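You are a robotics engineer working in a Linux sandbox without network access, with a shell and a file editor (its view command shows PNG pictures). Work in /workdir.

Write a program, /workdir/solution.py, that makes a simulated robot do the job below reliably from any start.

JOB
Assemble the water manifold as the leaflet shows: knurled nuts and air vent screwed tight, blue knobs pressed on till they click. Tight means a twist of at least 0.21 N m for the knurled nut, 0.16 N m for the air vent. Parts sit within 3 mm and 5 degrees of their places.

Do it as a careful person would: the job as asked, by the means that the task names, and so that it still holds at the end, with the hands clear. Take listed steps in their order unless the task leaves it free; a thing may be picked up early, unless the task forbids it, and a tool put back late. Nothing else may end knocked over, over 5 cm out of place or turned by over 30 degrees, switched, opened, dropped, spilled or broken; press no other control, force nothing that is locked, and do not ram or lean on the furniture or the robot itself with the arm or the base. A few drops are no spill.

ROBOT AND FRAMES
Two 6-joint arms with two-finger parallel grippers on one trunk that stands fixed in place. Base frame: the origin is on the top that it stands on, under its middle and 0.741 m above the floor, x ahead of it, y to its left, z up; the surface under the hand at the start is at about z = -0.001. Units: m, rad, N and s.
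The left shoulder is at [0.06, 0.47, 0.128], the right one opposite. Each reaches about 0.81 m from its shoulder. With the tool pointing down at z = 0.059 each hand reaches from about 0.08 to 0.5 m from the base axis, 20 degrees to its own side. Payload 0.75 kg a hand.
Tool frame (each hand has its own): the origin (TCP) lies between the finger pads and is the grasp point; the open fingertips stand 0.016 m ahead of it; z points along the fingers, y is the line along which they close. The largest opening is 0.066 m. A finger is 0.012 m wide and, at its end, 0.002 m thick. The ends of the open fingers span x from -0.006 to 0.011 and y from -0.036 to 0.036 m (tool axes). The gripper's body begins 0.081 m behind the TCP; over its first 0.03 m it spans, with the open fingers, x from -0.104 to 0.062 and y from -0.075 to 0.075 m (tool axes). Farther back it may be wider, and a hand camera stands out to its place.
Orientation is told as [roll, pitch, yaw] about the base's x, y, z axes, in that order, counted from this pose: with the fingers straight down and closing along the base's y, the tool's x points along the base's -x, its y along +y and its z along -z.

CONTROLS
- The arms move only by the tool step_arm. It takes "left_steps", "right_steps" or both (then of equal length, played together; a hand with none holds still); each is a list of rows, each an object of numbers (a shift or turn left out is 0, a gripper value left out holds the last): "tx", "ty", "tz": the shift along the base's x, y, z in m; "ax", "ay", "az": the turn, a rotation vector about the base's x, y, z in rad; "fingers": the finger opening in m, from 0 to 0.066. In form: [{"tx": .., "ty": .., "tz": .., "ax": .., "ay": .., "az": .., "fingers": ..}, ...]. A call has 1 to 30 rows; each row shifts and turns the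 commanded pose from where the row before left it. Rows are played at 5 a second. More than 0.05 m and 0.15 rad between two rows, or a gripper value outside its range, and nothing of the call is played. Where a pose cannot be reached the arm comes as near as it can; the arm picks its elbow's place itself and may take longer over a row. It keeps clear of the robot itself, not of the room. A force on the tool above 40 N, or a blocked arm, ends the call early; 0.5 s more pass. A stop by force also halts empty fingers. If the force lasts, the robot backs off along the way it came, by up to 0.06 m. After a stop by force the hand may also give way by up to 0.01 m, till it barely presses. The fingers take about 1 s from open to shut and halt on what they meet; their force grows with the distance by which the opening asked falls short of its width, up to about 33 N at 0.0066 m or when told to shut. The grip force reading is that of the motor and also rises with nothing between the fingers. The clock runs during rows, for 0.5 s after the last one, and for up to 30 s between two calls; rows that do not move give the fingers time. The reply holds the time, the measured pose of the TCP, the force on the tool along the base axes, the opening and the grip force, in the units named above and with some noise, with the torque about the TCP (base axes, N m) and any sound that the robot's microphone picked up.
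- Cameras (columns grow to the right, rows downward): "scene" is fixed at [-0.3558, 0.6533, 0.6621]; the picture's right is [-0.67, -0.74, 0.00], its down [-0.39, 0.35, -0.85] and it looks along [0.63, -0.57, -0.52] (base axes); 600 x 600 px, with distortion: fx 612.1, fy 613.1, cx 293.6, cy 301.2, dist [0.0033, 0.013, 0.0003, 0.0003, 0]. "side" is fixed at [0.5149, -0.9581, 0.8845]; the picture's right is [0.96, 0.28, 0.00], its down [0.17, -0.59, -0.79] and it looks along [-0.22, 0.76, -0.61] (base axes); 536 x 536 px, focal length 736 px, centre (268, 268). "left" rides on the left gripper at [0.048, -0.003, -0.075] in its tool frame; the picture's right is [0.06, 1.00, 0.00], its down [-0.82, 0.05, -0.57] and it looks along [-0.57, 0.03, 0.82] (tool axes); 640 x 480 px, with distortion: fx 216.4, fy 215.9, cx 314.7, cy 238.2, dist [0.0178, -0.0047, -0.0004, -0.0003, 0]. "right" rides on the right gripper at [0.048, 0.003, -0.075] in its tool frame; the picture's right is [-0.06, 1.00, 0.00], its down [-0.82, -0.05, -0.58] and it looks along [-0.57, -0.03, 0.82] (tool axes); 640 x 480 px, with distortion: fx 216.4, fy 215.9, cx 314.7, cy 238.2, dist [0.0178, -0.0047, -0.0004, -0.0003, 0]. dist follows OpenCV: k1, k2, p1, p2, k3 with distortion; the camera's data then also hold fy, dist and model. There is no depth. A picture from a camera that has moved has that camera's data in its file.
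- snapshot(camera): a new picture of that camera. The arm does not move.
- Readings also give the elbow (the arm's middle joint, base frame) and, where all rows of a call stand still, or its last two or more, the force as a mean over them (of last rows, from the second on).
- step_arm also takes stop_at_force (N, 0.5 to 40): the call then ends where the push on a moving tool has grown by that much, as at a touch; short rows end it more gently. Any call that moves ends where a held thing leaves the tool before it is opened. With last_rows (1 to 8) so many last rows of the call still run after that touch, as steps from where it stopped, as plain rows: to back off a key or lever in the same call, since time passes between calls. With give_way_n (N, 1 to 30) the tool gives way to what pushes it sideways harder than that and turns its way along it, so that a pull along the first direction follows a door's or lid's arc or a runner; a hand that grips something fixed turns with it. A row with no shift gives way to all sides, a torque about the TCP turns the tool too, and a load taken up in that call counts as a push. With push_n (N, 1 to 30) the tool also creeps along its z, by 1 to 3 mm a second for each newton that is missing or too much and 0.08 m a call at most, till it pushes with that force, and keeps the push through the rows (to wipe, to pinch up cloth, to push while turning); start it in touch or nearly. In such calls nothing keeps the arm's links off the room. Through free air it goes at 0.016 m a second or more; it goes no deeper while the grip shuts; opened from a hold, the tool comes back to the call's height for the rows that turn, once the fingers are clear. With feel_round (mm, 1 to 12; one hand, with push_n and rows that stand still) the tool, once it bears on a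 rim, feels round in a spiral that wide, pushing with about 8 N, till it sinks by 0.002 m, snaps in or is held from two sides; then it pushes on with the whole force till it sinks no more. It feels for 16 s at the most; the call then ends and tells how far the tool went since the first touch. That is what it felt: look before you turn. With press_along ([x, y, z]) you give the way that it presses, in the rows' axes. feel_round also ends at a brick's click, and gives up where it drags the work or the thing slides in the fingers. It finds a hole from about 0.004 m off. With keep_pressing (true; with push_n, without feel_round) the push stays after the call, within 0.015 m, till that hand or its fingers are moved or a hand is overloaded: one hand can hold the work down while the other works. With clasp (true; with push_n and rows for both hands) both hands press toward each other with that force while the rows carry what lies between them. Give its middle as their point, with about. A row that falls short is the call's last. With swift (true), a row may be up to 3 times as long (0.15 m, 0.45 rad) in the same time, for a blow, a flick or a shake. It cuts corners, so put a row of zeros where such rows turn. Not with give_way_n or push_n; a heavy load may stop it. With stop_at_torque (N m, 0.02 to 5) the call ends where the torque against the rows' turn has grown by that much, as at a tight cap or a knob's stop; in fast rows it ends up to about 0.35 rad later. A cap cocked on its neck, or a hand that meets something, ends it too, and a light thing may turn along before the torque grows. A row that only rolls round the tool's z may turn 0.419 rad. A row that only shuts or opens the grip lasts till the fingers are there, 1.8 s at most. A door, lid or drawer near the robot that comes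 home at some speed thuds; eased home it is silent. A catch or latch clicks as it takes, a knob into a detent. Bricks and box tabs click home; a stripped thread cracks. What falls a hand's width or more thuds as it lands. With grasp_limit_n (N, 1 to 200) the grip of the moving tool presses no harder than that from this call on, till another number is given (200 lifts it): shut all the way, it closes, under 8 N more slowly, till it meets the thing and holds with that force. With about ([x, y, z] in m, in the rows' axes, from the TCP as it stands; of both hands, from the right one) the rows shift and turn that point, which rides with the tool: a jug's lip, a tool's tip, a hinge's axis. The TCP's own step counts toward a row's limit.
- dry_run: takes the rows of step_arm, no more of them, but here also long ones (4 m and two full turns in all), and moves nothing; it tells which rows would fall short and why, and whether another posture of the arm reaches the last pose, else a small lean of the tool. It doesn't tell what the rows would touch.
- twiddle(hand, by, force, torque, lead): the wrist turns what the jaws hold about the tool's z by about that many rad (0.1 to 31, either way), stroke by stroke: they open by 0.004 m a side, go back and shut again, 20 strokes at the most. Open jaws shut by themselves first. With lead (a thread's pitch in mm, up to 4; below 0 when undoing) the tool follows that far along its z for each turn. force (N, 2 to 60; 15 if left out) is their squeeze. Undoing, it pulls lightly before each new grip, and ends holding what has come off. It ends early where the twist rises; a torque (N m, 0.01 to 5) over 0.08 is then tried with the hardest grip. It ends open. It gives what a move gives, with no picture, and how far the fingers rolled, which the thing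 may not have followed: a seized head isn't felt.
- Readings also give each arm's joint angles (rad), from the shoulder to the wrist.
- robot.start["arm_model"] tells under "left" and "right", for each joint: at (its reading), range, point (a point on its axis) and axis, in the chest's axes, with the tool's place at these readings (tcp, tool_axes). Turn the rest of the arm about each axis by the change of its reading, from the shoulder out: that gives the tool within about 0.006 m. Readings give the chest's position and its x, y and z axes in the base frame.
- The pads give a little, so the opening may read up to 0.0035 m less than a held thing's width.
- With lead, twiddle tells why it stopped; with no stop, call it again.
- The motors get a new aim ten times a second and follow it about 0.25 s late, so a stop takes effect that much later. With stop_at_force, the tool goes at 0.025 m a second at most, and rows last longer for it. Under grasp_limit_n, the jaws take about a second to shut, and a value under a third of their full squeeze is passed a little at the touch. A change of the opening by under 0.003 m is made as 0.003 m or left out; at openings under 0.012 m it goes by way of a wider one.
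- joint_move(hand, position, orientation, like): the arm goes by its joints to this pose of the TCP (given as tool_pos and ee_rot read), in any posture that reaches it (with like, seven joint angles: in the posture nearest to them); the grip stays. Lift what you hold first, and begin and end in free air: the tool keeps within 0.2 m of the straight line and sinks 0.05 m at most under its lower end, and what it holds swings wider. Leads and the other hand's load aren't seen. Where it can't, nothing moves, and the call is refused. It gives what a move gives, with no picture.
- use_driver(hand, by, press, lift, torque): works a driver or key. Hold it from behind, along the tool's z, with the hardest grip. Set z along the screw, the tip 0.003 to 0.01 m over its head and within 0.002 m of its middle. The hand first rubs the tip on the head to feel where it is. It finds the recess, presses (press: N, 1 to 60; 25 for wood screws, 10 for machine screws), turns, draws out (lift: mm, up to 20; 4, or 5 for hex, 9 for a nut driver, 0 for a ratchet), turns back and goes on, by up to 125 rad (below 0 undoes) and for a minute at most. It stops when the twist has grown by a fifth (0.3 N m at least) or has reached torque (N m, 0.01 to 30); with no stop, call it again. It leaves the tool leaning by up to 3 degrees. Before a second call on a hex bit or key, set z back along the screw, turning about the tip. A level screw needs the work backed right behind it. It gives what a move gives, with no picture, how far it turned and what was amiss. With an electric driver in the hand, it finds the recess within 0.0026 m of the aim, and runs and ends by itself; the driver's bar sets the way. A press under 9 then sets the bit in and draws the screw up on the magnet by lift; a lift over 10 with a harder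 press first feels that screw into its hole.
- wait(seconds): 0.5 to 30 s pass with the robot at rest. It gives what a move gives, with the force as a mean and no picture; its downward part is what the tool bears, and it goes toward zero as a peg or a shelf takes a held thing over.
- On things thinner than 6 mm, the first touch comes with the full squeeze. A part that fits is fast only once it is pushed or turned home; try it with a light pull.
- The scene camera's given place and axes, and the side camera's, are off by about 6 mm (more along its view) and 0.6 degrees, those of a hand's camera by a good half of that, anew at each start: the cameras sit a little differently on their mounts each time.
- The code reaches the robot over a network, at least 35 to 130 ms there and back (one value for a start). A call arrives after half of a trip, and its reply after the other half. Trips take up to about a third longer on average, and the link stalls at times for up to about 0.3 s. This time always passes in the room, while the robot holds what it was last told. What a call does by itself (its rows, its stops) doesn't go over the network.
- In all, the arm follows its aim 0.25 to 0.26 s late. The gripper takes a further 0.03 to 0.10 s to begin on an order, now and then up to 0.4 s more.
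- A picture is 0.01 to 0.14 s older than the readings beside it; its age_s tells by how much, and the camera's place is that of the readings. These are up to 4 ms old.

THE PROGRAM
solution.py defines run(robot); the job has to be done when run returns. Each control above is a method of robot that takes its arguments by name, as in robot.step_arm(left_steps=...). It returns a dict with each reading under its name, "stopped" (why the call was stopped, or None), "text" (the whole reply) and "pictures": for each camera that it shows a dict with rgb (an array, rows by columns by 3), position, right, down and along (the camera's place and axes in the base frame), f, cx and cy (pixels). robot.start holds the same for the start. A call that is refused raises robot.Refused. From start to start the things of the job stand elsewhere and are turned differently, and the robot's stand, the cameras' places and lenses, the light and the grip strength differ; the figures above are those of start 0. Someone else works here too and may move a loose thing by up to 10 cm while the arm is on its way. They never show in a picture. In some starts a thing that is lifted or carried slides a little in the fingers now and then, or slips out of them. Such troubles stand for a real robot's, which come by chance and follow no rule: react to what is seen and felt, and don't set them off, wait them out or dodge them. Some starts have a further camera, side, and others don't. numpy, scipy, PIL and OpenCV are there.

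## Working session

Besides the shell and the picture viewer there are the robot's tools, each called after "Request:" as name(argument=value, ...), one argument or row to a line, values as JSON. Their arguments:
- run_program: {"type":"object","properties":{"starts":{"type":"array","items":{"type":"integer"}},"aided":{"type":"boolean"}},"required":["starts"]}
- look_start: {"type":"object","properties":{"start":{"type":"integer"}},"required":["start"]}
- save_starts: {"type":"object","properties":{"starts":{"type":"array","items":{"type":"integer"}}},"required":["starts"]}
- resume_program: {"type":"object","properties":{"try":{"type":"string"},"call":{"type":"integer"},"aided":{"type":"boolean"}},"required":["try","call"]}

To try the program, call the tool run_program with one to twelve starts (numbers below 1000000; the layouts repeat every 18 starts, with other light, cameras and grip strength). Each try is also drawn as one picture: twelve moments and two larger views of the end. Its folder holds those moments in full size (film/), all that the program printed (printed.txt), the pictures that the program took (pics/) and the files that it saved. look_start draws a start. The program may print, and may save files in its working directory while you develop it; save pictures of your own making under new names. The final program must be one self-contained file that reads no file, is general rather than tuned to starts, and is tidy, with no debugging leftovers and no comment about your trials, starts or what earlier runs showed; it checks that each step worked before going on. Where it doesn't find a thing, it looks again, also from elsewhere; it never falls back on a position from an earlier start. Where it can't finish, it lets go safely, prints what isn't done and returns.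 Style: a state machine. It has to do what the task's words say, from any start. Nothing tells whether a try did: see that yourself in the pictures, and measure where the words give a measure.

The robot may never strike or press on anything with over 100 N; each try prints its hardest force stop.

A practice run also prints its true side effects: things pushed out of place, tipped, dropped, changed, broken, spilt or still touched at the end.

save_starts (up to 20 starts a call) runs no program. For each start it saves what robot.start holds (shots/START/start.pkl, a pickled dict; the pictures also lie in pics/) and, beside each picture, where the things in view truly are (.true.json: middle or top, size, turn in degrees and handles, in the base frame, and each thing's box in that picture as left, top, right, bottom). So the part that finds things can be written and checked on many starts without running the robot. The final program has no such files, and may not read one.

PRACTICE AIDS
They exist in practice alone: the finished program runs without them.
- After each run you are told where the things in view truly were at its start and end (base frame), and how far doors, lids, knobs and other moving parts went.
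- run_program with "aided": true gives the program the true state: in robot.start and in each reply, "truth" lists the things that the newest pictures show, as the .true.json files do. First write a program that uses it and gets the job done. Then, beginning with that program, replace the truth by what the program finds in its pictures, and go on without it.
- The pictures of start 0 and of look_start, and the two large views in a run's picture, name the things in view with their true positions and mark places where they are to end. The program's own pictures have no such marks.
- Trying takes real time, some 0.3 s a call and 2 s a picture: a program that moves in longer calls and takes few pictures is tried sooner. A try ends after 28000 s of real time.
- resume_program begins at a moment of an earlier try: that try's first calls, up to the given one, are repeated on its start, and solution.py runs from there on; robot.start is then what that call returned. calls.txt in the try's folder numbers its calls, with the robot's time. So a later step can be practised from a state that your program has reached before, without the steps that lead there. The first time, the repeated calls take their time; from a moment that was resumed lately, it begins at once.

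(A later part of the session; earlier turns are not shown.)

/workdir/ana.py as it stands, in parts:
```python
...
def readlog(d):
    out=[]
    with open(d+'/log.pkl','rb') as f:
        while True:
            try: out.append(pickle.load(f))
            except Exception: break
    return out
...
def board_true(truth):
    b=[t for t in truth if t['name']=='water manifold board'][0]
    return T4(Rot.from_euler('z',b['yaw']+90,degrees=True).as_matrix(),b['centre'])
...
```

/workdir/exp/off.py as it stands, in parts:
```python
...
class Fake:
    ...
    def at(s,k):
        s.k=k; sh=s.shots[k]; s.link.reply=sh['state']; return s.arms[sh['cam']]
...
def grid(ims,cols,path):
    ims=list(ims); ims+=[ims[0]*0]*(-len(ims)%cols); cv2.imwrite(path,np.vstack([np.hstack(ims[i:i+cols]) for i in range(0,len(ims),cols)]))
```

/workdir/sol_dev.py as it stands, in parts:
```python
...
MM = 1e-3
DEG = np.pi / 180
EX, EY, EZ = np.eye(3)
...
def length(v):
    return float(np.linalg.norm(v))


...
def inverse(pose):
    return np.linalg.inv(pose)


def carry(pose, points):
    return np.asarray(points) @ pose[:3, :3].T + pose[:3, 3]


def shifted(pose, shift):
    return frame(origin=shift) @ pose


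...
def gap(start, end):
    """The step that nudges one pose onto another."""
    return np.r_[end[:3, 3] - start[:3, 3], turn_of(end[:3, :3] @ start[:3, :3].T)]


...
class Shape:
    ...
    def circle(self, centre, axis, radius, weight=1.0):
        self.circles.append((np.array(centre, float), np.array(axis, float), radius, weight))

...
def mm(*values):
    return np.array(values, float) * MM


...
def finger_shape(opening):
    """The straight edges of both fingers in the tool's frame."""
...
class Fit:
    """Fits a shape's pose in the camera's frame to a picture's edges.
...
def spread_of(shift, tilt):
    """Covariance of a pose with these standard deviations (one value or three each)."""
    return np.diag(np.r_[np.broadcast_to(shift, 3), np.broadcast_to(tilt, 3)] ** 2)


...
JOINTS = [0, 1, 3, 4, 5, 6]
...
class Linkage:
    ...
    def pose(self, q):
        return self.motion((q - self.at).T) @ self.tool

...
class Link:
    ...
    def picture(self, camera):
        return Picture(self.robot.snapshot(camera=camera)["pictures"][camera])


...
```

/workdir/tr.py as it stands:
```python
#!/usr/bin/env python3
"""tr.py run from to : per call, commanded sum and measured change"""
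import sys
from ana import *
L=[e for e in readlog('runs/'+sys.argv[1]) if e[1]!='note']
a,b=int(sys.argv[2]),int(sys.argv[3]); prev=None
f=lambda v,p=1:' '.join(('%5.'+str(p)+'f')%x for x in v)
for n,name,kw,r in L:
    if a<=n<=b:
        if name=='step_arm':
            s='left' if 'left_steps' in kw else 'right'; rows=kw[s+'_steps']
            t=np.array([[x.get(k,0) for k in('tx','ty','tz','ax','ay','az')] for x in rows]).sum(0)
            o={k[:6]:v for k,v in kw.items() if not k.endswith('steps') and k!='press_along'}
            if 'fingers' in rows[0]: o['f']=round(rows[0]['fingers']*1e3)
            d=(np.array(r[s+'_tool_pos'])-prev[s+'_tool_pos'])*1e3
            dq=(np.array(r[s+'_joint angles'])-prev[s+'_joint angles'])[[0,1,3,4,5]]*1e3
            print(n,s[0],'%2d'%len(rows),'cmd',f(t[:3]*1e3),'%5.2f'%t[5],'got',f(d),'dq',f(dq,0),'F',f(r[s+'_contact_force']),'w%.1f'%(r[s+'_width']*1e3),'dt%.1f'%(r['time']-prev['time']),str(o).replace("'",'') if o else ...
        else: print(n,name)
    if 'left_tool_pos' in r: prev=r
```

```bash
cd /workdir && cat src/b_things.py
```

```text
from a_geometry import *


# ---------------------------------------------------------------- what the things look like
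# Board frame: origin in the middle of the board's top, x away from the robot, y to its left.

BOARD_HALF = np.array([150, 290]) * MM
TABLE_Z = -8 * MM
BAR_X, BAR_Z, BAR_HALF, PORT_Z = -70 * MM, 30 * MM, 152 * MM, 64 * MM
VALVE_PORTS = [np.array([BAR_X, y * MM, PORT_Z]) for y in (100, 40, -20, -80)]
VENT_PORT = np.array([BAR_X, -136 * MM, PORT_Z])
HOLDERS = np.array([(-99, 196, 0), (-41, 196, 0), (-99, 254, 0), (-41, 254, 0), (80, -240, 0)]) * MM


def mm(*values):
    return np.array(values, float) * MM


def board_shape():
    shape = Shape()
    corners = [mm(-150, -290, -1.4), mm(150, -290, -1.4), mm(150, 290, -1.4), mm(-150, 290, -1.4)]
    for a, b in zip(corners, corners[1:] + corners[:1]):
        for k in range(4):
            shape.line(a + (b - a) * k / 4, a + (b - a) * (k + 1) / 4)
    return shape


def bar_shape():
    """The bare manifold bar where it nominally stands."""
    shape = Shape()
    shape.cylinder(mm(-70, -152.2, 30), mm(-70, 122, 30), 18.15 * MM, rims=(1, 0))
    shape.cylinder(mm(-70, 122, 30), mm(-70, 138, 30), 22 * MM, rims=(0, 0), wall=0)
    shape.cylinder(mm(-70, 138, 30), mm(-70, 152.8, 30), 12.8 * MM, rims=(0, 1))
    for port in VALVE_PORTS + [VENT_PORT]:
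        shape.cylinder(port - mm(0, 0, 14), port, 11 * MM, rims=(0, 1), wall=0)
        shape.circle(port, EZ, 8.6 * MM)
    for port in VALVE_PORTS:
        y = port[1] / MM
        shape.cylinder(mm(-87, y, 26.8), mm(-109.6, y, 26.8), 9.7 * MM, rims=(0, 0.5), wall=0.5)
        label = [mm(-87.25, y - 13.2, 39.5), mm(-87.25, y + 13.2, 39.5),
                 mm(-82.3, y + 13.2, 44.8), mm(-82.3, y - 13.2, 44.8)]
        for a, b in zip(label, label[1:] + label[:1]):
            shape.line(a, b, facing=(-1, 0, 0.7))
    for y in (-108, 70):
        for side in (-1, 1):
            shape.line(mm(-116, y + side * 10.8, 3.6), mm(-85, y + side * 10.8, 3.6))
            shape.line(mm(-55, y + side * 10.8, 3.6), mm(-24, y + side * 10.8, 3.6))
            shape.line(mm(-70 + side * 49.8, y - 7, 3.6), mm(-70 + side * 49.8, y + 7, 3.6))
            shape.circle(mm(-70, y + side * 5.15, 30), EY, 19.35 * MM)
            shape.solids += [(mm(-70 + side * x, y, 0), mm(-70 + side * x, y, 3.4), 11 * MM) for x in (13, 26, 39)]
    return shape


def finger_shape(opening):
    """The straight edges of both fingers in the tool's frame."""
    edges = [((7.65, 0.1, 16.15), (-0.4, 0.15, 16.35)), ((-2.15, 0.35, 14.4), (-25.6, 6.9, -49.8)),
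             ((8.5, 3.8, 14.45), (15.35, 19.45, -20.15)), ((9.6, 6.75, -41.35), (6.85, 4.8, -25.75)),
             ((10.85, 7.0, -43.7), (19.15, 7.95, -52.5)), ((11.9, 8.35, -55.2), (-0.85, 8.15, -55.25))]
    shape = Shape()
    for side in (-1, 1):
        for ends in edges:
            shape.line(*[(mm(*end) + EY * opening / 2) * [1, side, 1] for end in ends])
    return shape


def finger_hulls(opening):
    """Corners of convex pieces that cover both fingers, in the tool's frame."""
    wedge = mm((8.7, 0, 16.3), (-1.4, 0, 16.4), (8.5, 2.5, 16), (-26, 7, -50), (-18, 7.5, -60), (15.5, 20, -21),
               (10, 7, -43), (-18, 30, -60))
    root = mm((10, 7, -43), (22, 7, -45), (27, 8, -53), (16, 9, -58), (-18, 8, -60), (-18, 9, -72),
              (17, 45, -30), (27, 45, -50), (-18, 45, -72))
    return [(hull + EY * opening / 2) * [1, side, 1] for hull in (wedge, root) for side in (-1, 1)]


COLOURS = ["brass", "steel", "blue", "red", "white", "dark"]


@dataclass(eq=False)
class Kind:
    """A kind of round part. Its frame sits in its middle, with z along its axis."""

    name: str
    profile: list       # its outline from foot to top: radius and height in mm, and the colour up to there
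    least_fit: float    # the share of its edges that a picture of it shows at the least
    stances: tuple      # the tilts at which it can rest on a flat top, in degrees
    grip_height: float  # where it is pinched, above its middle
    grip_width: float
    levels: np.ndarray  # its middle's height when clear of its seat, loosely on, and home
    torque: float       # the wrist's reading at which it is well tight; none for a push fit

    def __post_init__(self):
        corners = mm((0, 0), *[corner[:2] for corner in self.profile])
        self.radius, self.height = corners.max(0)
        self.tall = self.height > 2 * self.radius
        self.clear_z, self.loose_z, self.home_z = self.levels
        corners[:, 1] -= self.height / 2
        self.faces = [(*a, *b, corner[2]) for a, b, corner in zip(corners, corners[1:], self.profile)]
        self.shape, self.bands = Shape(), {}
        bends = np.diff(np.arctan2(*np.diff(corners, axis=0).T), append=-np.pi / 2)
        for (r0, z0, r1, z1, colour), bend in zip(self.faces, bends):
            if abs(bend) > 35 * DEG:
                self.shape.circle(z1 * EZ, EZ, r1)
            if z1 > z0:
                self.shape.cylinder(z0 * EZ, z1 * EZ, min(r0, r1), rims=(0, 0), wall=float(r0 == r1))
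            if z1 - z0 > 5 * MM:
                self.bands.setdefault(colour, []).append((z0 + z1) / 2)

    @cached_property
    def skin(self):
        """Points of the surface with their normals, areas in square mm, and colours."""
        rings = []
        for r0, z0, r1, z1, colour in self.faces:
            width = np.hypot(r1 - r0, z1 - z0)
            count = round(width / MM + 0.5)
            rings += [(r0 + t * (r1 - r0), z0 + t * (z1 - z0), (z1 - z0) / width, (r0 - r1) / width, width / count,
                       COLOURS.index(colour)) for t in (np.arange(count) + 0.5) / count]
        radius, z, out, up, width, colour = np.repeat(rings, 48, axis=0).T
        t = np.arange(len(z)) * 2 * np.pi / 48
        return (np.c_[radius * np.cos(t), radius * np.sin(t), z], np.c_[out * np.cos(t), out * np.sin(t), up],
                radius * width * 2 * np.pi / 48 / MM ** 2, colour.astype(int))

    @cached_property
    def looks(self):
        """For views 5 degrees apart: even samples of what shows, their colours, and its area in square mm."""
        points, normals, areas, colours = self.skin
        picks, totals = [], []
        for eye in turn(np.outer(np.arange(0, 181, 5) * DEG, EY)) @ EZ:
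            showing = np.cumsum(areas * np.maximum(normals @ eye, 0) * ~hidden(points, eye, self.shape.solids, -1e-4))
            picks.append(np.searchsorted(showing, (np.arange(200) + 0.5) / 200 * showing[-1]))
            totals.append(showing[-1])
        return points[np.array(picks)], colours[np.array(picks)], np.array(totals)

    def rest(self, middles, axes):
        """The middles, raised or lowered till the part touches the board or the table."""
        points = middles[:, None] + self.skin[0][::11] @ frames_along(axes, -EZ).transpose(0, 2, 1)
        return middles + np.outer((ground(points) - points[..., 2]).max(1), EZ)


def beyond_board(points):
    """How far outside the board's edge the points lie, negative on the board."""
    return np.maximum(abs(points[..., 0]) - BOARD_HALF[0], abs(points[..., 1]) - BOARD_HALF[1])


def ground(points):
    return np.where(beyond_board(points) > 0, TABLE_Z, 0)


BOARD, BAR = board_shape(), bar_shape()
INSERT = Kind("valve insert",
              [(5.3, 0, "brass"), (6.8, 1.5, "brass"), (6.8, 14, "brass"), (10.9, 14, "steel"), (10.9, 16, "steel"),
               (6.2, 16, "steel"), (6.2, 31, "steel"), (5.3, 32, "steel"), (3.9, 32, "steel"), (3.9, 44.5, "brass"),
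               (2.9, 46, "brass"), (0, 46, "brass")],
              least_fit=0.33, stances=(0, 104), grip_height=1.5 * MM, grip_width=11.5 * MM,
              levels=mm(87, 80.7, 73.3), torque=0)
NUT = Kind("knurled nut",
           [(11.3, 0, "dark"), (15.7, 0, "brass"), (15.7, 16, "brass"), (7.2, 16, "brass"), (0, 16, "dark")],
           least_fit=0.45, stances=(0, 90, 180), grip_height=1.5 * MM, grip_width=30.7 * MM,
           levels=mm(104, 68.3, 64), torque=0.32)
VENT = Kind("air vent",
            [(6.6, 0, "brass"), (6.6, 13, "brass"), (15, 13, "steel"), (15, 41, "steel"), (13.1, 44, "steel"),
             (5.4, 44, "steel"), (5.4, 51.8, "red"), (4.5, 53, "red"), (0, 53, "red")],
            least_fit=0.29, stances=(0, 90), grip_height=0.5 * MM, grip_width=29 * MM,
            levels=mm(90.5, 82.7, 78), torque=0.27)
KNOB = Kind("valve knob",
            [(18.3, 0, "blue"), (18.3, 15.6, "blue"), (15.3, 19, "blue"), (9, 19, "blue"), (0, 19, "white")],
            least_fit=0.45, stances=(0, 90, 180), grip_height=0, grip_width=35.8 * MM,
            levels=mm(105.5, 100, 93.8), torque=0)
KINDS = [INSERT, NUT, VENT, KNOB]
```

```bash
cd /workdir && cat ana.py | head -50; cat > exp/f1.py <<'E'
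import sys,glob; sys.path.insert(0,'exp')
from off import *
seen=set()
for d in sorted(glob.glob('runs/0*_start*'),reverse=True):
    s=d.split('start')[1]
    if s in seen or int(d[5:8])<16: continue
    try: L=list(ana.readlog(d))
    except Exception as e: continue
    m={}
    for n,name,tag,data in L:
        if name=='note' and tag=='cam': m[data[0]]=data[2]
    if len(m)<2: continue
    seen.add(s)
    F=Fake(d)
    print(s,*[np.round(gap(np.eye(4),inverse(F.arms[h].first_mount)@m[h])*[1e3,1e3,1e3,57.3,57.3,57.3],1) for h in m])
E
OMP_NUM_THREADS=1 python3 exp/f1.py | head -50
```

```text
import pickle,glob,os,cv2,numpy as np
from scipy.spatial.transform import Rotation as Rot
np.set_printoptions(precision=4,suppress=True,linewidth=170)
def readlog(d):
    out=[]
    with open(d+'/log.pkl','rb') as f:
        while True:
            try: out.append(pickle.load(f))
            except Exception: break
    return out
def shots(d):
    """list of dict(n, cam, pic(with file), state)"""
    L=readlog(d); files=sorted([f for f in glob.glob(d+'/pics/*.png') if not os.path.basename(f).startswith('000_')],key=lambda f:int(os.path.basename(f).split('_')[0]))
    out=[];state=None;k=0
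    for n,name,kw,r in L:
        if name=='note': continue
        if 'left_tool_pos' in r: state=r
        if name=='snapshot':
            if k>=len(files): break
            assert files[k].endswith(kw['camera']+'.png'),(files[k],kw)
            out.append(dict(n=n,cam=kw['camera'],pic=dict(r['pictures'][kw['camera']]),file=files[k],state=state,truth=r.get('truth'))); k+=1
    return L[0][3],out
def load(s):
    p=dict(s['pic']); p['rgb']=cv2.imread(s['file'])[:,:,::-1].copy(); return p
def T4(R,p):
    T=np.eye(4);T[:3,:3]=R;T[:3,3]=p;return T
def board_true(truth):
    b=[t for t in truth if t['name']=='water manifold board'][0]
    return T4(Rot.from_euler('z',b['yaw']+90,degrees=True).as_matrix(),b['centre'])
def camT(p): return T4(Rot.from_matrix(np.c_[p['right'],p['down'],p['along']]).as_matrix(),p['position'])
def proj(p,T,P):
    X=(P-T[:3,3])@T[:3,:3]; x=X[...,0]/X[...,2]; y=X[...,1]/X[...,2]; k1,k2,p1,p2,k3=p.get('dist',[0]*5); r=x*x+y*y; g=1+k1*r+k2*r*r
    return np.stack([p['f']*(x*g+2*p1*x*y+p2*(r+2*x*x))+p['cx'],p.get('fy',p['f'])*(y*g+p1*(r+2*y*y)+2*p2*x*y)+p['cy']],-1)
def ortho(p,T,z,xr,yr,res,grid=0.01):
    X,Y=np.meshgrid(np.arange(*xr,res),np.arange(*yr,res),indexing='ij')
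    uv=proj(p,T,np.stack([X,Y,X*0+z],-1)).astype(np.float32)
    im=cv2.remap(p['rgb'][:,:,::-1].copy(),uv[...,0],uv[...,1],cv2.INTER_CUBIC)
    for y in np.arange(np.ceil(yr[0]/grid),yr[1]/grid):
        c=int(round((y*grid-yr[0])/res))
        for x in np.arange(np.ceil(xr[0]/grid),xr[1]/grid):
            r=int(round((x*grid-xr[0])/res)); cv2.circle(im,(c,r),1,(0,0,255),-1)
            if y==np.ceil(yr[0]/grid) and x%2==0: cv2.putText(im,'%d'%round(x*grid*1000),(c,r),0,0.4,(0,0,255))
        if y%2==0: cv2.putText(im,'%d'%round(y*grid*1000),(c-10,12),0,0.4,(0,0,255))
    return im
66 [-2.4 -0.1 -7.1 -0.2  0.1  0.2] [-2.1 -3.6  1.6 -0.2  0.3  0.1]
59 [-1.9  0.1 -2.6 -0.2 -0.1 -0.5] [-3.3 -0.1  5.1 -0.3 -0.4  0.2]
56 [-0.1 -0.1 -3.   0.2 -0.3 -0.3] [-0.6  2.7 -1.8 -0.   0.1 -0.1]
53 [ 0.6  1.9 -0.5  0.  -0.1  0.2] [-2.1 -2.   0.2 -0.1  0.   0.2]
52 [-2.2 -0.7  1.9 -0.2 -0.1 -0.2] [-0.6  2.2  4.3  0.  -0.  -0.1]
51 [ 2.5 -5.2 -2.9 -0.3 -0.1 -0.3] [ 0.2 -4.1  3.2 -0.1  0.1 -0.3]
50 [ 0.5  2.3  3.6 -0.3 -0.3 -0.1] [ 1.3 -2.2 -4.7 -0.2 -0.1  0. ]
47 [ 0.6  3.  -5.5  0.2 -0.3 -0.4] [-3.4  4.3 -2.   0.3 -0.   0.2]
42 [-0.8  0.4  0.8 -0.1 -0.1 -0.1] [-2.6 -2.2 -2.   0.1  0.3  0.1]
9 [-0.5  1.9  8.3 -0.3 -0.  -0.1] [-1.3  0.4 -3.1 -0.5  0.1  0.4]
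8 [  1.4   3.1 -10.8  -0.1  -0.2   0.2] [ 1.4  4.   4.7  0.1 -0.   0.3]
6 [ 2.7  1.5  1.6  0.2  0.3 -0.5] [-1.1  1.6  2.3  0.3  0.  -0.4]
41 [-1.2  3.  -1.8 -0.2 -0.2  0.2] [ 0.5  1.8  5.9 -0.2 -0.1 -0.5]
13 [ 1.8 -0.1 -5.   0.1 -0.2  0. ] [-0.2 -3.9 -1.2  0.   0.1  0.2]
11 [-3.1  1.2 -1.2  0.1  0.   0.1] [-0.8 -3.8  3.6  0.   0.1  0.2]
10 [-3.7 -0.3 -5.4  0.  -0.1  0.1] [-2.1  1.  -6.5 -0.  -0.3 -0.2]
1 [ 0.7  4.1 -6.4  0.  -0.   0.1] [-2.8 -0.7  2.5  0.   0.   0.2]
48 [ 2.1  2.2 -1.5  0.2  0.1  0.1] [-0.5 -3.2  4.4 -0.   0.1  0.2]
43 [-1.7 -1.8  3.1 -0.  -0.1 -0.2] [ 0.1  5.3  2.7 -0.4 -0.   0.1]
40 [-1.1  1.4  5.1  0.1 -0.1  0. ] [ 0.4  0.5  4.   0.   0.1 -0.1]
38 [-1.5 -0.1  7.8 -0.2 -0.3 -0.1] [-2.5  3.2  3.7 -0.2  0.  -0.5]
36 [ 0.6 -1.   0.3 -0.3 -0.4  0.1] [ 0.1  1.5  3.   0.1 -0.   0.5]
29 [ 2.  -1.2  0.1 -0.4 -0.1 -0.2] [-5.6  3.8  3.7  0.   0.1 -0.1]
23 [-1.6  1.9 -3.3  0.2  0.1 -0.2] [-0.7  0.5 -3.   0.3 -0.1  0.3]
20 [-1.3 -1.1 -2.1 -0.1  0.3  0.1] [-6.1 -0.1 -1.4 -0.  -0.2  0.3]
18 [ 0.8 -0.3  1.3 -0.2  0.2  0.2] [ 0.5 -1.  -6.  -0.   0.  -0.2]
21 [-1.4  0.  -4.2 -0.5 -0.2 -0. ] [-1.   3.5 -0.4 -0.1  0.1  0.2]
32 [-0.   0.4 -2.3 -0.1  0.3  0.1] [ 1.9  0.3  0.4 -0.5 -0.   0.1]
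31 [ 0.3 -1.  -2.1 -0.   0.2 -0.2] [ 1.  -1.4 -6.8  0.4 -0.2 -0.1]
30 [ 2.4 -1.6 -3.   0.1  0.1  0.3] [-4.3  0.9  7.8 -0.1 -0.1 -0. ]
28 [-1.4 -1.7  0.2 -0.1 -0.2  0. ] [-1.5  1.2  0.2 -0.  -0.3 -0. ]
24 [  0.   -1.5 -10.2   0.4  -0.3   0. ] [-0.4 -2.3 -4.4 -0.1  0.2  0.4]
```

```bash
cd /workdir && cat > exp/f2.py <<'E'
import sys,glob; sys.path.insert(0,'exp')
from off import *
d='runs/023_start39'
F=Fake(d); ims=[]
for k in range(4):
    arm=F.at(k); p=F.link.picture('right')
    guess=inverse(arm.mount); info=np.linalg.inv(spread_of(mm(4,4,10),.3*DEG))
    best=None
    for dz in range(-20,25,4):
        f=Fit(p,finger_shape(arm.opening),guess,info,arm.PIVOT,start=shifted(guess,dz*MM*EZ),reaches=(16,10,6,3,2))
        print(dz,'%.2f %d'%(f.score,f.count),np.round(f.step*[1e3,1e3,1e3,57,57,57],1)) if k==0 else 0
        if best is None or f.count>best.count: best=f
    print(k,'%.2f %d'%(best.score,best.count),np.round(best.step*[1e3,1e3,1e3,57,57,57],1))
    im=(p.rgb[:,:,::-1]*255).astype(np.uint8).copy()
    for u in best.match.pixels: cv2.circle(im,tuple(np.round(u).astype(int)),1,(0,0,255),-1)
    ims.append(im)
grid(ims,2,'v/a.png')
E
OMP_NUM_THREADS=1 python3 exp/f2.py | head -50
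```

```text
-20 0.88 205 [  0.4  -1.8 -17.3  -0.    0.2  -0.1]
-16 0.88 205 [  0.4  -1.8 -17.3  -0.    0.2  -0.1]
-12 0.82 191 [  0.4  -1.8 -17.3  -0.    0.1  -0.1]
-8 0.32 78 [ -2.6  -1.  -10.8  -0.    0.1   0.2]
-4 0.36 89 [-3.  -2.6 -8.4 -0.2  0.2  0.2]
0 0.35 85 [-4.5 -3.3 -4.6 -0.2  0.2  0. ]
4 0.13 28 [ 2.6  6.8  4.1  0.  -0.   0. ]
8 0.15 27 [-0.5  1.9 19.7 -0.1 -0.  -0.1]
12 0.15 27 [-0.2  2.9 17.5 -0.   0.  -0. ]
16 0.15 28 [-0.   2.9 17.   0.   0.   0. ]
20 0.18 31 [-1.2  1.3 22.9 -0.1 -0.  -0. ]
24 0.18 30 [-0.8  1.4 23.9 -0.   0.  -0.1]
0 0.88 205 [  0.4  -1.8 -17.3  -0.    0.2  -0.1]
1 0.89 207 [  0.4  -1.8 -17.4  -0.    0.2  -0.1]
2 0.89 207 [  0.3  -1.8 -17.4  -0.    0.2  -0.1]
3 0.88 205 [  0.4  -1.8 -17.4  -0.    0.2  -0.1]
```

View /workdir/v/a.png

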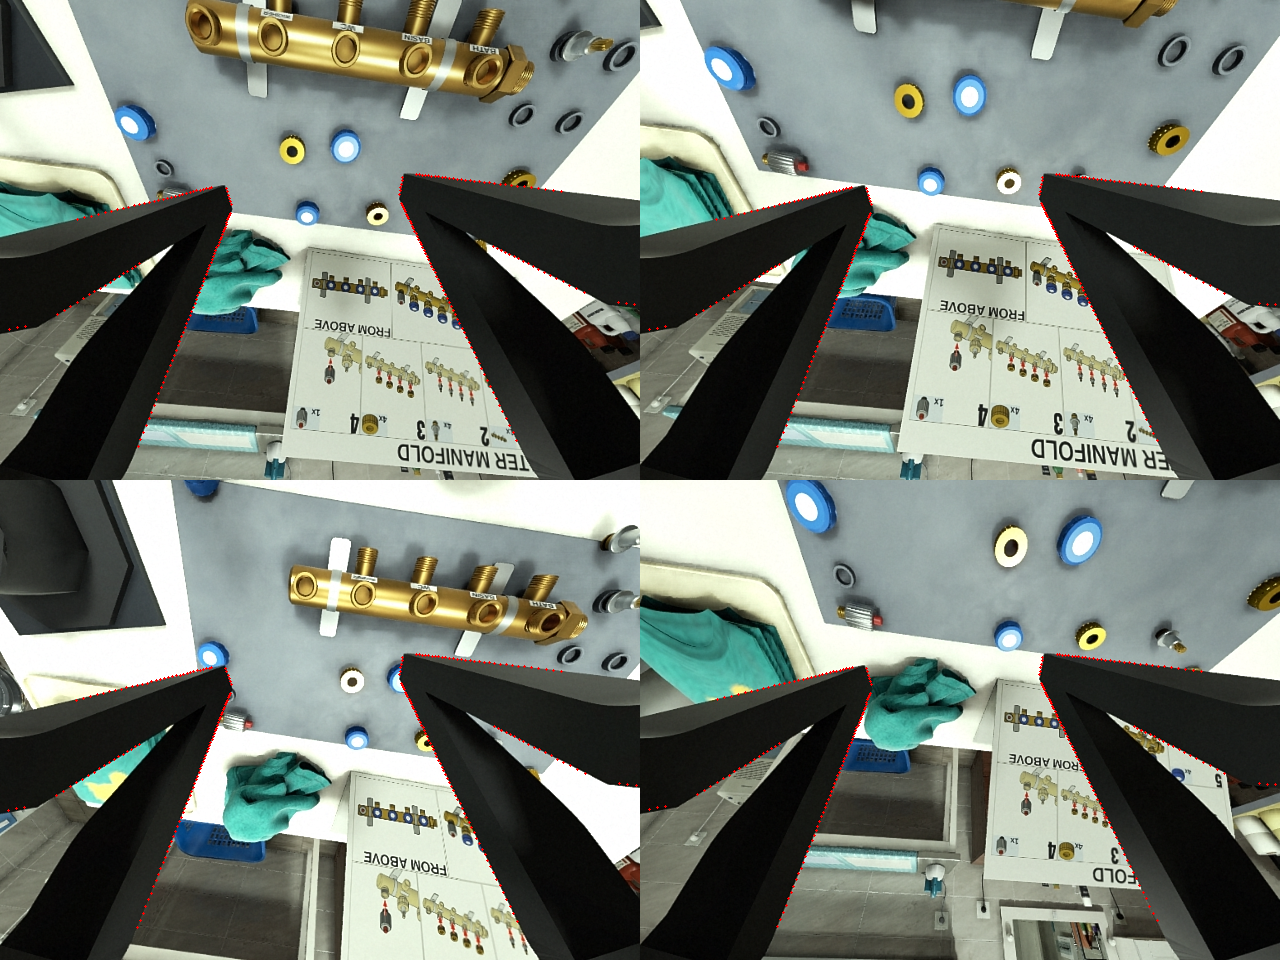

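```bash
cd /workdir && cat sl.sh; ./sl.sh 023_start51 76 108 | head -80; python3 tr.py 023_start51 88 106 | head -40
```

```text
#!/bin/bash
# short log: sl.sh run_dir [from] [to]
awk -v a=${2:-0} -v b=${3:-99999} '$1>=a && $1<=b' runs/$1/dev.txt | grep -v "{'stops so\|settle\|  see \|route\|   no \|found \|== CHOOSE\|== APPROACH\|== CHECK\|== PICK\|== PUT_ON" | sed -E "s/> step_arm \{'stopped': 'stopped in row [0-9]+ \((left|right) hand\): /> /; s/it sank and bears again.*since the first touch': /SANK /; s/> step_arm \{'the (left|right) tool went since the first touch': /> FELT /; s/, 'stopped in row.*'heard'/ heard/; s/, 'stopped in row.*//; s/; the commanded pose is now the measured one'//; s/ +/ /g" | cut -c1-${W:-130}
79 CHECK valve insert 0.72 like 0.39 up 0.4 1 
79 move l insert [61.0 173.4 23.0] t0 -> ASIDE [37.5 42.5 23.0] cost 7.1 pitch 0 lean 0/0 open 29
81 again q 0.51 e 0.73 shows 1.00 
87 width 11.5 33.6 [3.5 -0.1 13.7]
91 heldfit 0.44
91 held 0.44 [1.8 -0.3 13.1] change [-1.7 -0.3 -0.6] -1.6 
93 proud [0.2 0.2 4.7] [ 2.6 -16.1 5.6]
94 > SANK [-0.0015, -0.0033, -0.0064]
95 proud [-0.7 -3.8 -2.2] [-2. 11.4 -7.7]
95 == PRESS_HOME t210 real 290 cpu 31
98 press 25 [-2.9 -4.7 3.0] 
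100 press 30 [-3.7 -5.9 2.6] 
102 press 30 [-7.3 -16.9 -6.6] 
105 TROUBLE the left arm cannot reach there
105 == RECOVER t229 real 333 cpu 31
107 TROUBLE the left arm cannot reach there
107 == RECOVER t231 real 334 cpu 31
88 l  7 cmd  -0.3  -1.3  75.1 -0.01 got  -1.3   1.0  53.7 dq     2   -61   -89    -3   155 F  -0.7   0.6  -4.0 w11.5 dt2.0  
89 l 30 cmd -157.2 -138.2  78.2  1.87 got -154.3 -141.9  95.6 dq   382   259  -754    -6   361 F  -3.4  14.9  -6.2 w11.5 dt6.8  
90 l 10 cmd -13.5 -10.3 -66.0  0.13 got -14.0 -11.4 -65.7 dq    28   164   -87     0    42 F  -0.5   9.4  -1.6 w11.5 dt2.6  
91 snapshot
92 l  3 cmd  -0.8  -2.4  10.1 -0.01 got  -0.4  -1.7  -8.9 dq     0     3    22     2   -24 F   3.1 -13.9   1.8 w11.5 dt1.5  
93 l  6 cmd  -0.2  -1.0 -13.2  0.01 got  -0.6   0.3  -9.1 dq     0   -24    75     0   -60 F   2.6 -16.1   5.6 w11.5 dt1.9  
94 l  6 cmd   0.0   0.0   0.0  0.00 got  -1.6  -3.0  -6.2 dq     2   -49   116     5  -117 F  -1.1   5.9  -2.0 w11.5 dt11.6 {push_n: 4, feel_r: 3} STOP
95 joint_move
96 l  1 cmd   0.0   0.0   0.0  0.00 got   0.0   0.0   0.0 dq     0     0     0     0     0 F  -2.3  11.0  -7.7 w12.2 dt1.3 {grasp_: 6, f: 0} 
97 l 12 cmd   0.0   0.0   0.0  0.00 got  -1.4  -1.1  -2.5 dq     2   -56   113     7  -111 F   0.3   3.0  28.5 w12.6 dt3.1 {push_n: 25} 
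98 joint_move
99 l 12 cmd   0.0   0.0   0.0  0.00 got  -0.4  -0.9  -0.5 dq     2   -50    99     4  -110 F  -0.5   9.5  32.9 w12.6 dt3.0 {push_n: 30} 
100 joint_move
101 l 12 cmd   0.0   0.0   0.0  0.00 got  -4.5  -9.9  -9.4 dq     9   -28    98    12  -160 F  -1.0  -8.4  22.1 w9.2 dt3.0 {push_n: 30} 
102 joint_move
103 l  1 cmd   0.0   0.0   0.0  0.00 got  -0.1  -0.1   0.1 dq     0     0     0     2     0 F   0.2   0.9  -0.5 w22.9 dt1.0 {grasp_: 200, f: 24} 
104 l  7 cmd  -1.4   2.8  69.4 -0.01 got  -0.8   0.3  55.8 dq     0   -19  -150    -6   167 F   0.9   0.3  -4.4 w22.9 dt2.0  
105 l  1 cmd   0.0   0.0   0.0  0.00 got   0.5  -1.0   1.1 dq     0    -2     0     0    -3 F   1.5 -15.7   2.8 w65.9 dt1.7 {grasp_: 200, f: 66} 
106 joint_move
```

```bash
cd /workdir && sed -n 296,325p src/e_arm.py; ls runs/023_start51/dbg; cat ed.py
```

```text
            if abs(error[2]) > height or length(error[3:]) > 1.3 * DEG or length(error[:2]) > 3 * MM:
                self.glide(goal)
            elif length(error[:2]) > side:
                weights = np.array([1, 1, 0.3, 0.02, 0.02, 0.02])
                rates = np.array([gap(self.pose @ tip, self.pose_at(self.q + 1e-4 * e) @ tip) for e in np.eye(6)[3:]])
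                change = np.linalg.lstsq((rates * weights).T * 1e4, error * weights, rcond=None)[0]
                self.follow([self.q + np.r_[0, 0, 0, change]])
            else:
                break
        return length(gap(self.pose @ tip, goal @ tip)[:2])

    def press(self, force, rows=12, **options):
        """Presses straight down for a while, and eases off."""
        still = {self.side + "_steps": [{"tz": 0.0}] * rows}
        self.link.call("step_arm", **still, push_n=force, press_along=[0, 0, -1], **options)
        self.take_aim()

    def rest_at(self, pose):
        """Commands the pose midway in the joints' play, so that the hand stays there while it rolls."""
        q = np.r_[self.joints_for(pose)[:5], self.q[5]]
        change = q + self.leads(q).mean(0) - self.aim
        self.command(self.aim + np.outer(np.r_[eased(abs(change).max() / 0.03), 1], change))

    def roll(self, by, pace=0.4, **options):
        """Turns the last joint, clockwise as the hand sees it; tells why it stopped early, if it did."""
        count = int(abs(by) / pace) + 1
        turns = np.arange(1, count + 1) / count * by * self.linkage.roll_sign
        return self.command(self.aim + np.outer(turns, np.eye(6)[5]), 0.415, **options)

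    def grip(self, opening, force=200):
0019_nobar.jpg
0038_hover.jpg
0047_held.jpg
0058_check.jpg
0060_hover.jpg
0069_held.jpg
0079_check.jpg
0081_hover.jpg
0091_held.jpg
def sub(f,a,b):
    s=open(f).read(); assert s.count(a)==1,(f,a,s.count(a)); open(f,'w').write(s.replace(a,b))
def between(f,a,b,new):
    s=open(f).read(); i=s.index(a); j=s.index(b,i) if b else len(s); open(f,'w').write(s[:i]+new+s[j:])
A,B,C,D,E,F,G=['/workdir/src/'+n+'.py' for n in 'a_geometry b_things c_vision d_parts e_arm f_plan g_job'.split()]
```

```bash
cd /workdir && awk '$1>=19 && $1<=106' runs/023_start51/dev.txt | grep -v "  see \|found " | cut -c1-200 | head -120; python3 - <<'E'
import sys; sys.path.insert(0,'exp')
from off import *
d='runs/023_start51'
F=Fake(d); arm=F.arms['left']; lk=arm.linkage
print(ana.board_true(F.start['truth']))
for n,name,kw,r in ana.readlog(d):
    if name!='note' and 'left_joint angles' in r and n in (48,50,52,54,70,72,74,90,92,93,94,97,99,101,104):
        q=np.array(r['left_joint angles'])[JOINTS]; w=carry(lk.pose(q),lk.wrist)
        ins=[t for t in r.get('truth',[]) if t['name']=='valve insert']
        print(n,np.round(q,2),'stretch %.3f'%(length(w-lk.shoulder)/lk.span), r['left_tool_pos'],[(t['centre'],t.get('tilt')) for t in ins if length(np.array(t['centre'])-r['left_tool_pos'])<.04])
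E
```

```text
20   route 10 crowd 0
22   route 16 crowd 0
24   route 32 crowd 0
26   route 27 crowd 0
29   route 8 crowd 0
31   route 14 crowd 0
33 == CHOOSE t68 real 102 cpu 23
33 == APPROACH t68 real 103 cpu 24
33   move l insert [-147.0 227.2 23.0] t0 -> seat 100 cost 1.4 pitch 0 lean 0/0 open 29
33   route 30 crowd 0
35   route 26 crowd 0
38   again q 0.39 e 0.68 shows 1.00 
38 == PICK t97 real 124 cpu 25
43     settle [-0.5 0.2 0.1 | 0.0 -0.1 0.0]
44   width 11.5 33.7 [3.6 -0.4 13.4]
45 == PUT_ON t108 real 135 cpu 25
45   route 23 crowd 11
47   heldfit 0.54
47   held 0.54 [2.4 -0.1 14.3] change [-1.2 -0.1 0.9] 0.7 
48     settle [-0.4 -1.0 2.2 | -0.2 -0.1 -0.1]
49     settle [0.2 -0.8 3.1 | -0.2 -0.3 -0.2]
50   proud [0.8 0.3 0.8] [-0.4 -1.   7.2]
50 == PRESS_HOME t118 real 149 cpu 26
53   press 25 [-0.4 0.1 -3.4] 
54 == CHECK t124 real 168 cpu 26
56   route 2 crowd 2
58   CHECK valve insert 0.80 like 0.40 up 0.7 1 
58 == CHOOSE t129 real 173 cpu 26
58 == APPROACH t129 real 174 cpu 27
58   move l insert [-38.8 256.2 23.0] t0 -> seat 40 cost 1.5 pitch 0 lean 0/0 open 29
58   route 22 crowd 0
60   again q 0.43 e 0.66 shows 1.00 
60 == PICK t136 real 180 cpu 28
65     settle [-0.6 -0.5 0.4 | -0.1 0.0 -0.2]
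66   width 11.5 32.9 [3.2 -0.7 13.1]
67 == PUT_ON t147 real 192 cpu 28
67   route 29 crowd 8
69   heldfit 0.54
69   held 0.54 [2.6 0.1 14.2] change [-0.6 0.1 1.1] 0.2 
70     settle [0.1 0.4 0.5 | 0.1 -0.0 0.1]
71   proud [-0.0 -0.5 0.6] [-0.6 -2.1  7.4]
71 == PRESS_HOME t157 real 204 cpu 28
74   press 25 [-0.3 -0.3 -3.3] 
75 == CHECK t163 real 221 cpu 28
77   route 2 crowd 2
79   CHECK valve insert 0.72 like 0.39 up 0.4 1 
79 == CHOOSE t168 real 227 cpu 29
79 == APPROACH t168 real 228 cpu 29
79   move l insert [61.0 173.4 23.0] t0 -> ASIDE [37.5 42.5 23.0] cost 7.1 pitch 0 lean 0/0 open 29
79   route 19 crowd 0
81   again q 0.51 e 0.73 shows 1.00 
81 == PICK t174 real 233 cpu 31
86     settle [-0.3 0.1 -0.2 | 0.0 0.0 0.1]
87   width 11.5 33.6 [3.5 -0.1 13.7]
88 == PUT_ON t185 real 242 cpu 31
88   route 39 crowd 8
91   heldfit 0.44
91   held 0.44 [1.8 -0.3 13.1] change [-1.7 -0.3 -0.6] -1.6 
92     settle [-0.3 0.0 -1.2 | -0.1 -0.0 0.1]
93   proud [0.2 0.2 4.7] [  2.6 -16.1   5.6]
94    > step_arm {'stopped': 'stopped in row 6 (left hand): it sank and bears again, or is held from two sides; the commanded pose is now the measured one', 'the left tool went since the first touch':
95   proud [-0.7 -3.8 -2.2] [-2.  11.4 -7.7]
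95 == PRESS_HOME t210 real 290 cpu 31
98   press 25 [-2.9 -4.7 3.0] 
100   press 30 [-3.7 -5.9 2.6] 
102   press 30 [-7.3 -16.9 -6.6] 
103 == CHECK t225 real 330 cpu 31
105 TROUBLE the left arm cannot reach there
105 == RECOVER t229 real 333 cpu 31
106 == CHECK t229 real 334 cpu 31Traceback (most recent call last):
  File "<stdin>", line 5, in <module>
  File "/workdir/ana.py", line 28, in board_true
    b=[t for t in truth if t['name']=='water manifold board'][0]
      ~~~~~~~~~~~~~~~~~~~~~~~~~~~~~~~~~~~~~~~~~~~~~~~~~~~~~~~^^^
IndexError: list index out of range
```

```bash
cd /workdir && awk '$1<=22' runs/023_start51/dev.txt | cut -c1-200 | head -40; python3 - <<'E'
import sys; sys.path.insert(0,'exp')
from off import *
d='runs/023_start51'
F=Fake(d); arm=F.arms['left']; lk=arm.linkage
print([t['name'] for t in F.start['truth']])
for n,name,kw,r in ana.readlog(d):
    if name!='note' and 'left_joint angles' in r and n in (48,50,52,54,70,72,74,90,92,93,94,97,99,101,104):
        q=np.array(r['left_joint angles'])[JOINTS]; w=carry(lk.pose(q),lk.wrist)
        ins=[t for t in r.get('truth',[]) if t['name']=='valve insert']
        print(n,np.round(q,2),'stretch %.3f'%(length(w-lk.shoulder)/lk.span), r['left_tool_pos'],[(t['centre'],t.get('tilt')) for t in ins if length(np.array(t['centre'])-r['left_tool_pos'])<.04])
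E
cp runs/023_start51/dbg/0091_held.jpg v/a.jpg
```

```text
0 == ORIENT t0 real 0 cpu 0
5   see right bar 0.47 n 206 [-7.3 11.9 8.9 | 4.9 0.4 1.6]
5   see right bar 0.39 n 164 [2.4 4.2 8.1 | 3.1 -0.8 1.2]
5   see right bar 0.24 n 109 [12.5 0.0 7.3 | 1.7 -1.6 -2.1]
7   see right bar 0.27 n 90 [-3.8 3.7 14.5 | 0.7 0.6 -0.1]
7   see right bar 0.24 n 81 [0.1 5.9 -1.5 | 1.6 -0.3 -0.1]
7   see right bar 0.25 n 83 [-2.2 7.0 16.6 | 1.2 1.1 0.0]
9   see right bar 0.74 n 387 [-12.5 12.4 -1.1 | 3.4 1.2 0.8]
9   see right board 0.92 n 191 [-0.6 0.6 -1.0 | 0.0 0.1 0.0]
13   see left bar 0.66 n 130 [-55.2 2.1 -16.0 | 3.7 -6.1 2.8]
13   see left bar 0.19 n 82 [-6.8 1.4 7.9 | 2.3 1.0 1.6]
13   see left bar 0.71 n 137 [-3.2 19.0 1.5 | 4.3 -5.7 3.0]
15   see left bar 0.30 n 81 [2.6 -8.5 -9.7 | -1.2 0.0 0.2]
15   see left bar 0.30 n 100 [7.0 -7.8 -9.4 | -0.9 -1.3 -0.5]
15   see left bar 0.28 n 74 [-9.0 -3.3 1.5 | -0.9 1.2 -1.4]
17   see left bar 0.77 n 204 [-18.2 9.6 -9.6 | 5.4 -4.3 -1.6]
17   see left board 0.94 n 135 [-0.3 -1.2 -0.8 | 0.0 0.0 -0.1]
17 == SURVEY t34 real 35 cpu 8
17   route 11 crowd 0
19   see left bar 0.25 n 106 [0.2 2.6 -0.3 | 0.1 0.2 -0.4]
19   see left board 0.86 n 96 [4.7 10.9 1.5 | -0.4 0.6 0.3]
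20   see left bar 0.80 n 377 [2.7 1.9 4.7 | -0.2 0.0 0.2]
20   see left board 0.88 n 98 [0.7 0.9 0.8 | -0.0 0.2 0.0]
20   route 10 crowd 0
22   see left bar 0.83 n 387 [0.3 -1.3 1.3 | 0.1 -0.0 -0.2]
22   see left board 0.91 n 166 [0.8 -0.4 1.7 | 0.1 0.0 -0.1]
22   route 16 crowd 0
['valve insert', 'valve insert', 'valve insert', 'valve insert', 'knurled nut', 'valve knob', 'knurled nut', 'valve knob', 'knurled nut', 'valve knob', 'knurled nut', 'valve knob', 'air vent', 'teal t-shirt', 'folded teal t-shirt', 'folded teal t-shirt']
48 [1.32 0.36 1.45 0.1  1.3  1.  ] stretch 0.809 [0.1532, 0.02, 0.1183] [([0.158, 0.022, 0.098], 1)]
50 [1.32 0.36 1.47 0.1  1.26 1.  ] stretch 0.803 [0.154, 0.0193, 0.1095] [([0.159, 0.021, 0.089], 0)]
52 [1.32 0.36 1.52 0.1  1.19 0.99] stretch 0.789 [0.1539, 0.0188, 0.0965] [([0.159, 0.02, 0.079], 1)]
54 [1.32 0.36 1.52 0.1  1.2  0.99] stretch 0.789 [0.1543, 0.019, 0.0969] [([0.159, 0.02, 0.079], 1)]
70 [1.37 0.56 1.12 0.1  1.43 1.05] stretch 0.895 [0.141, -0.0396, 0.1213] [([0.146, -0.039, 0.099], 1)]
72 [1.37 0.57 1.14 0.1  1.4  1.06] stretch 0.891 [0.1414, -0.0396, 0.1089] [([0.147, -0.039, 0.087], 0)]
74 [1.37 0.56 1.2  0.1  1.33 1.05] stretch 0.876 [0.142, -0.0397, 0.0979] [([0.146, -0.039, 0.079], 0)]
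90 [1.42 0.85 0.56 0.1  1.7  2.41] stretch 0.984 [0.1279, -0.094, 0.1312] [([0.133, -0.096, 0.107], 0)]
92 [1.42 0.86 0.58 0.1  1.67 2.4 ] stretch 0.982 [0.1275, -0.0957, 0.1223] [([0.133, -0.097, 0.099], 0)]
93 [1.42 0.83 0.65 0.1  1.61 2.41] stretch 0.974 [0.1269, -0.0954, 0.1132] [([0.133, -0.097, 0.089], 0)]
94 [1.42 0.78 0.77 0.11 1.5  2.4 ] stretch 0.959 [0.1253, -0.0984, 0.107] [([0.132, -0.1, 0.085], 11)]
97 [1.42 0.73 0.88 0.11 1.39 2.38] stretch 0.942 [0.1239, -0.0994, 0.1045] [([0.131, -0.1, 0.084], 13)]
99 [1.42 0.67 0.98 0.12 1.28 2.37] stretch 0.923 [0.1239, -0.1, 0.1045] [([0.131, -0.101, 0.084], 13)]
101 [1.43 0.64 1.08 0.13 1.12 2.35] stretch 0.903 [0.1198, -0.1097, 0.0956] [([0.131, -0.1, 0.084], 12)]
104 [1.43 0.62 0.93 0.13 1.29 2.37] stretch 0.933 [0.1192, -0.1093, 0.1519] []
```

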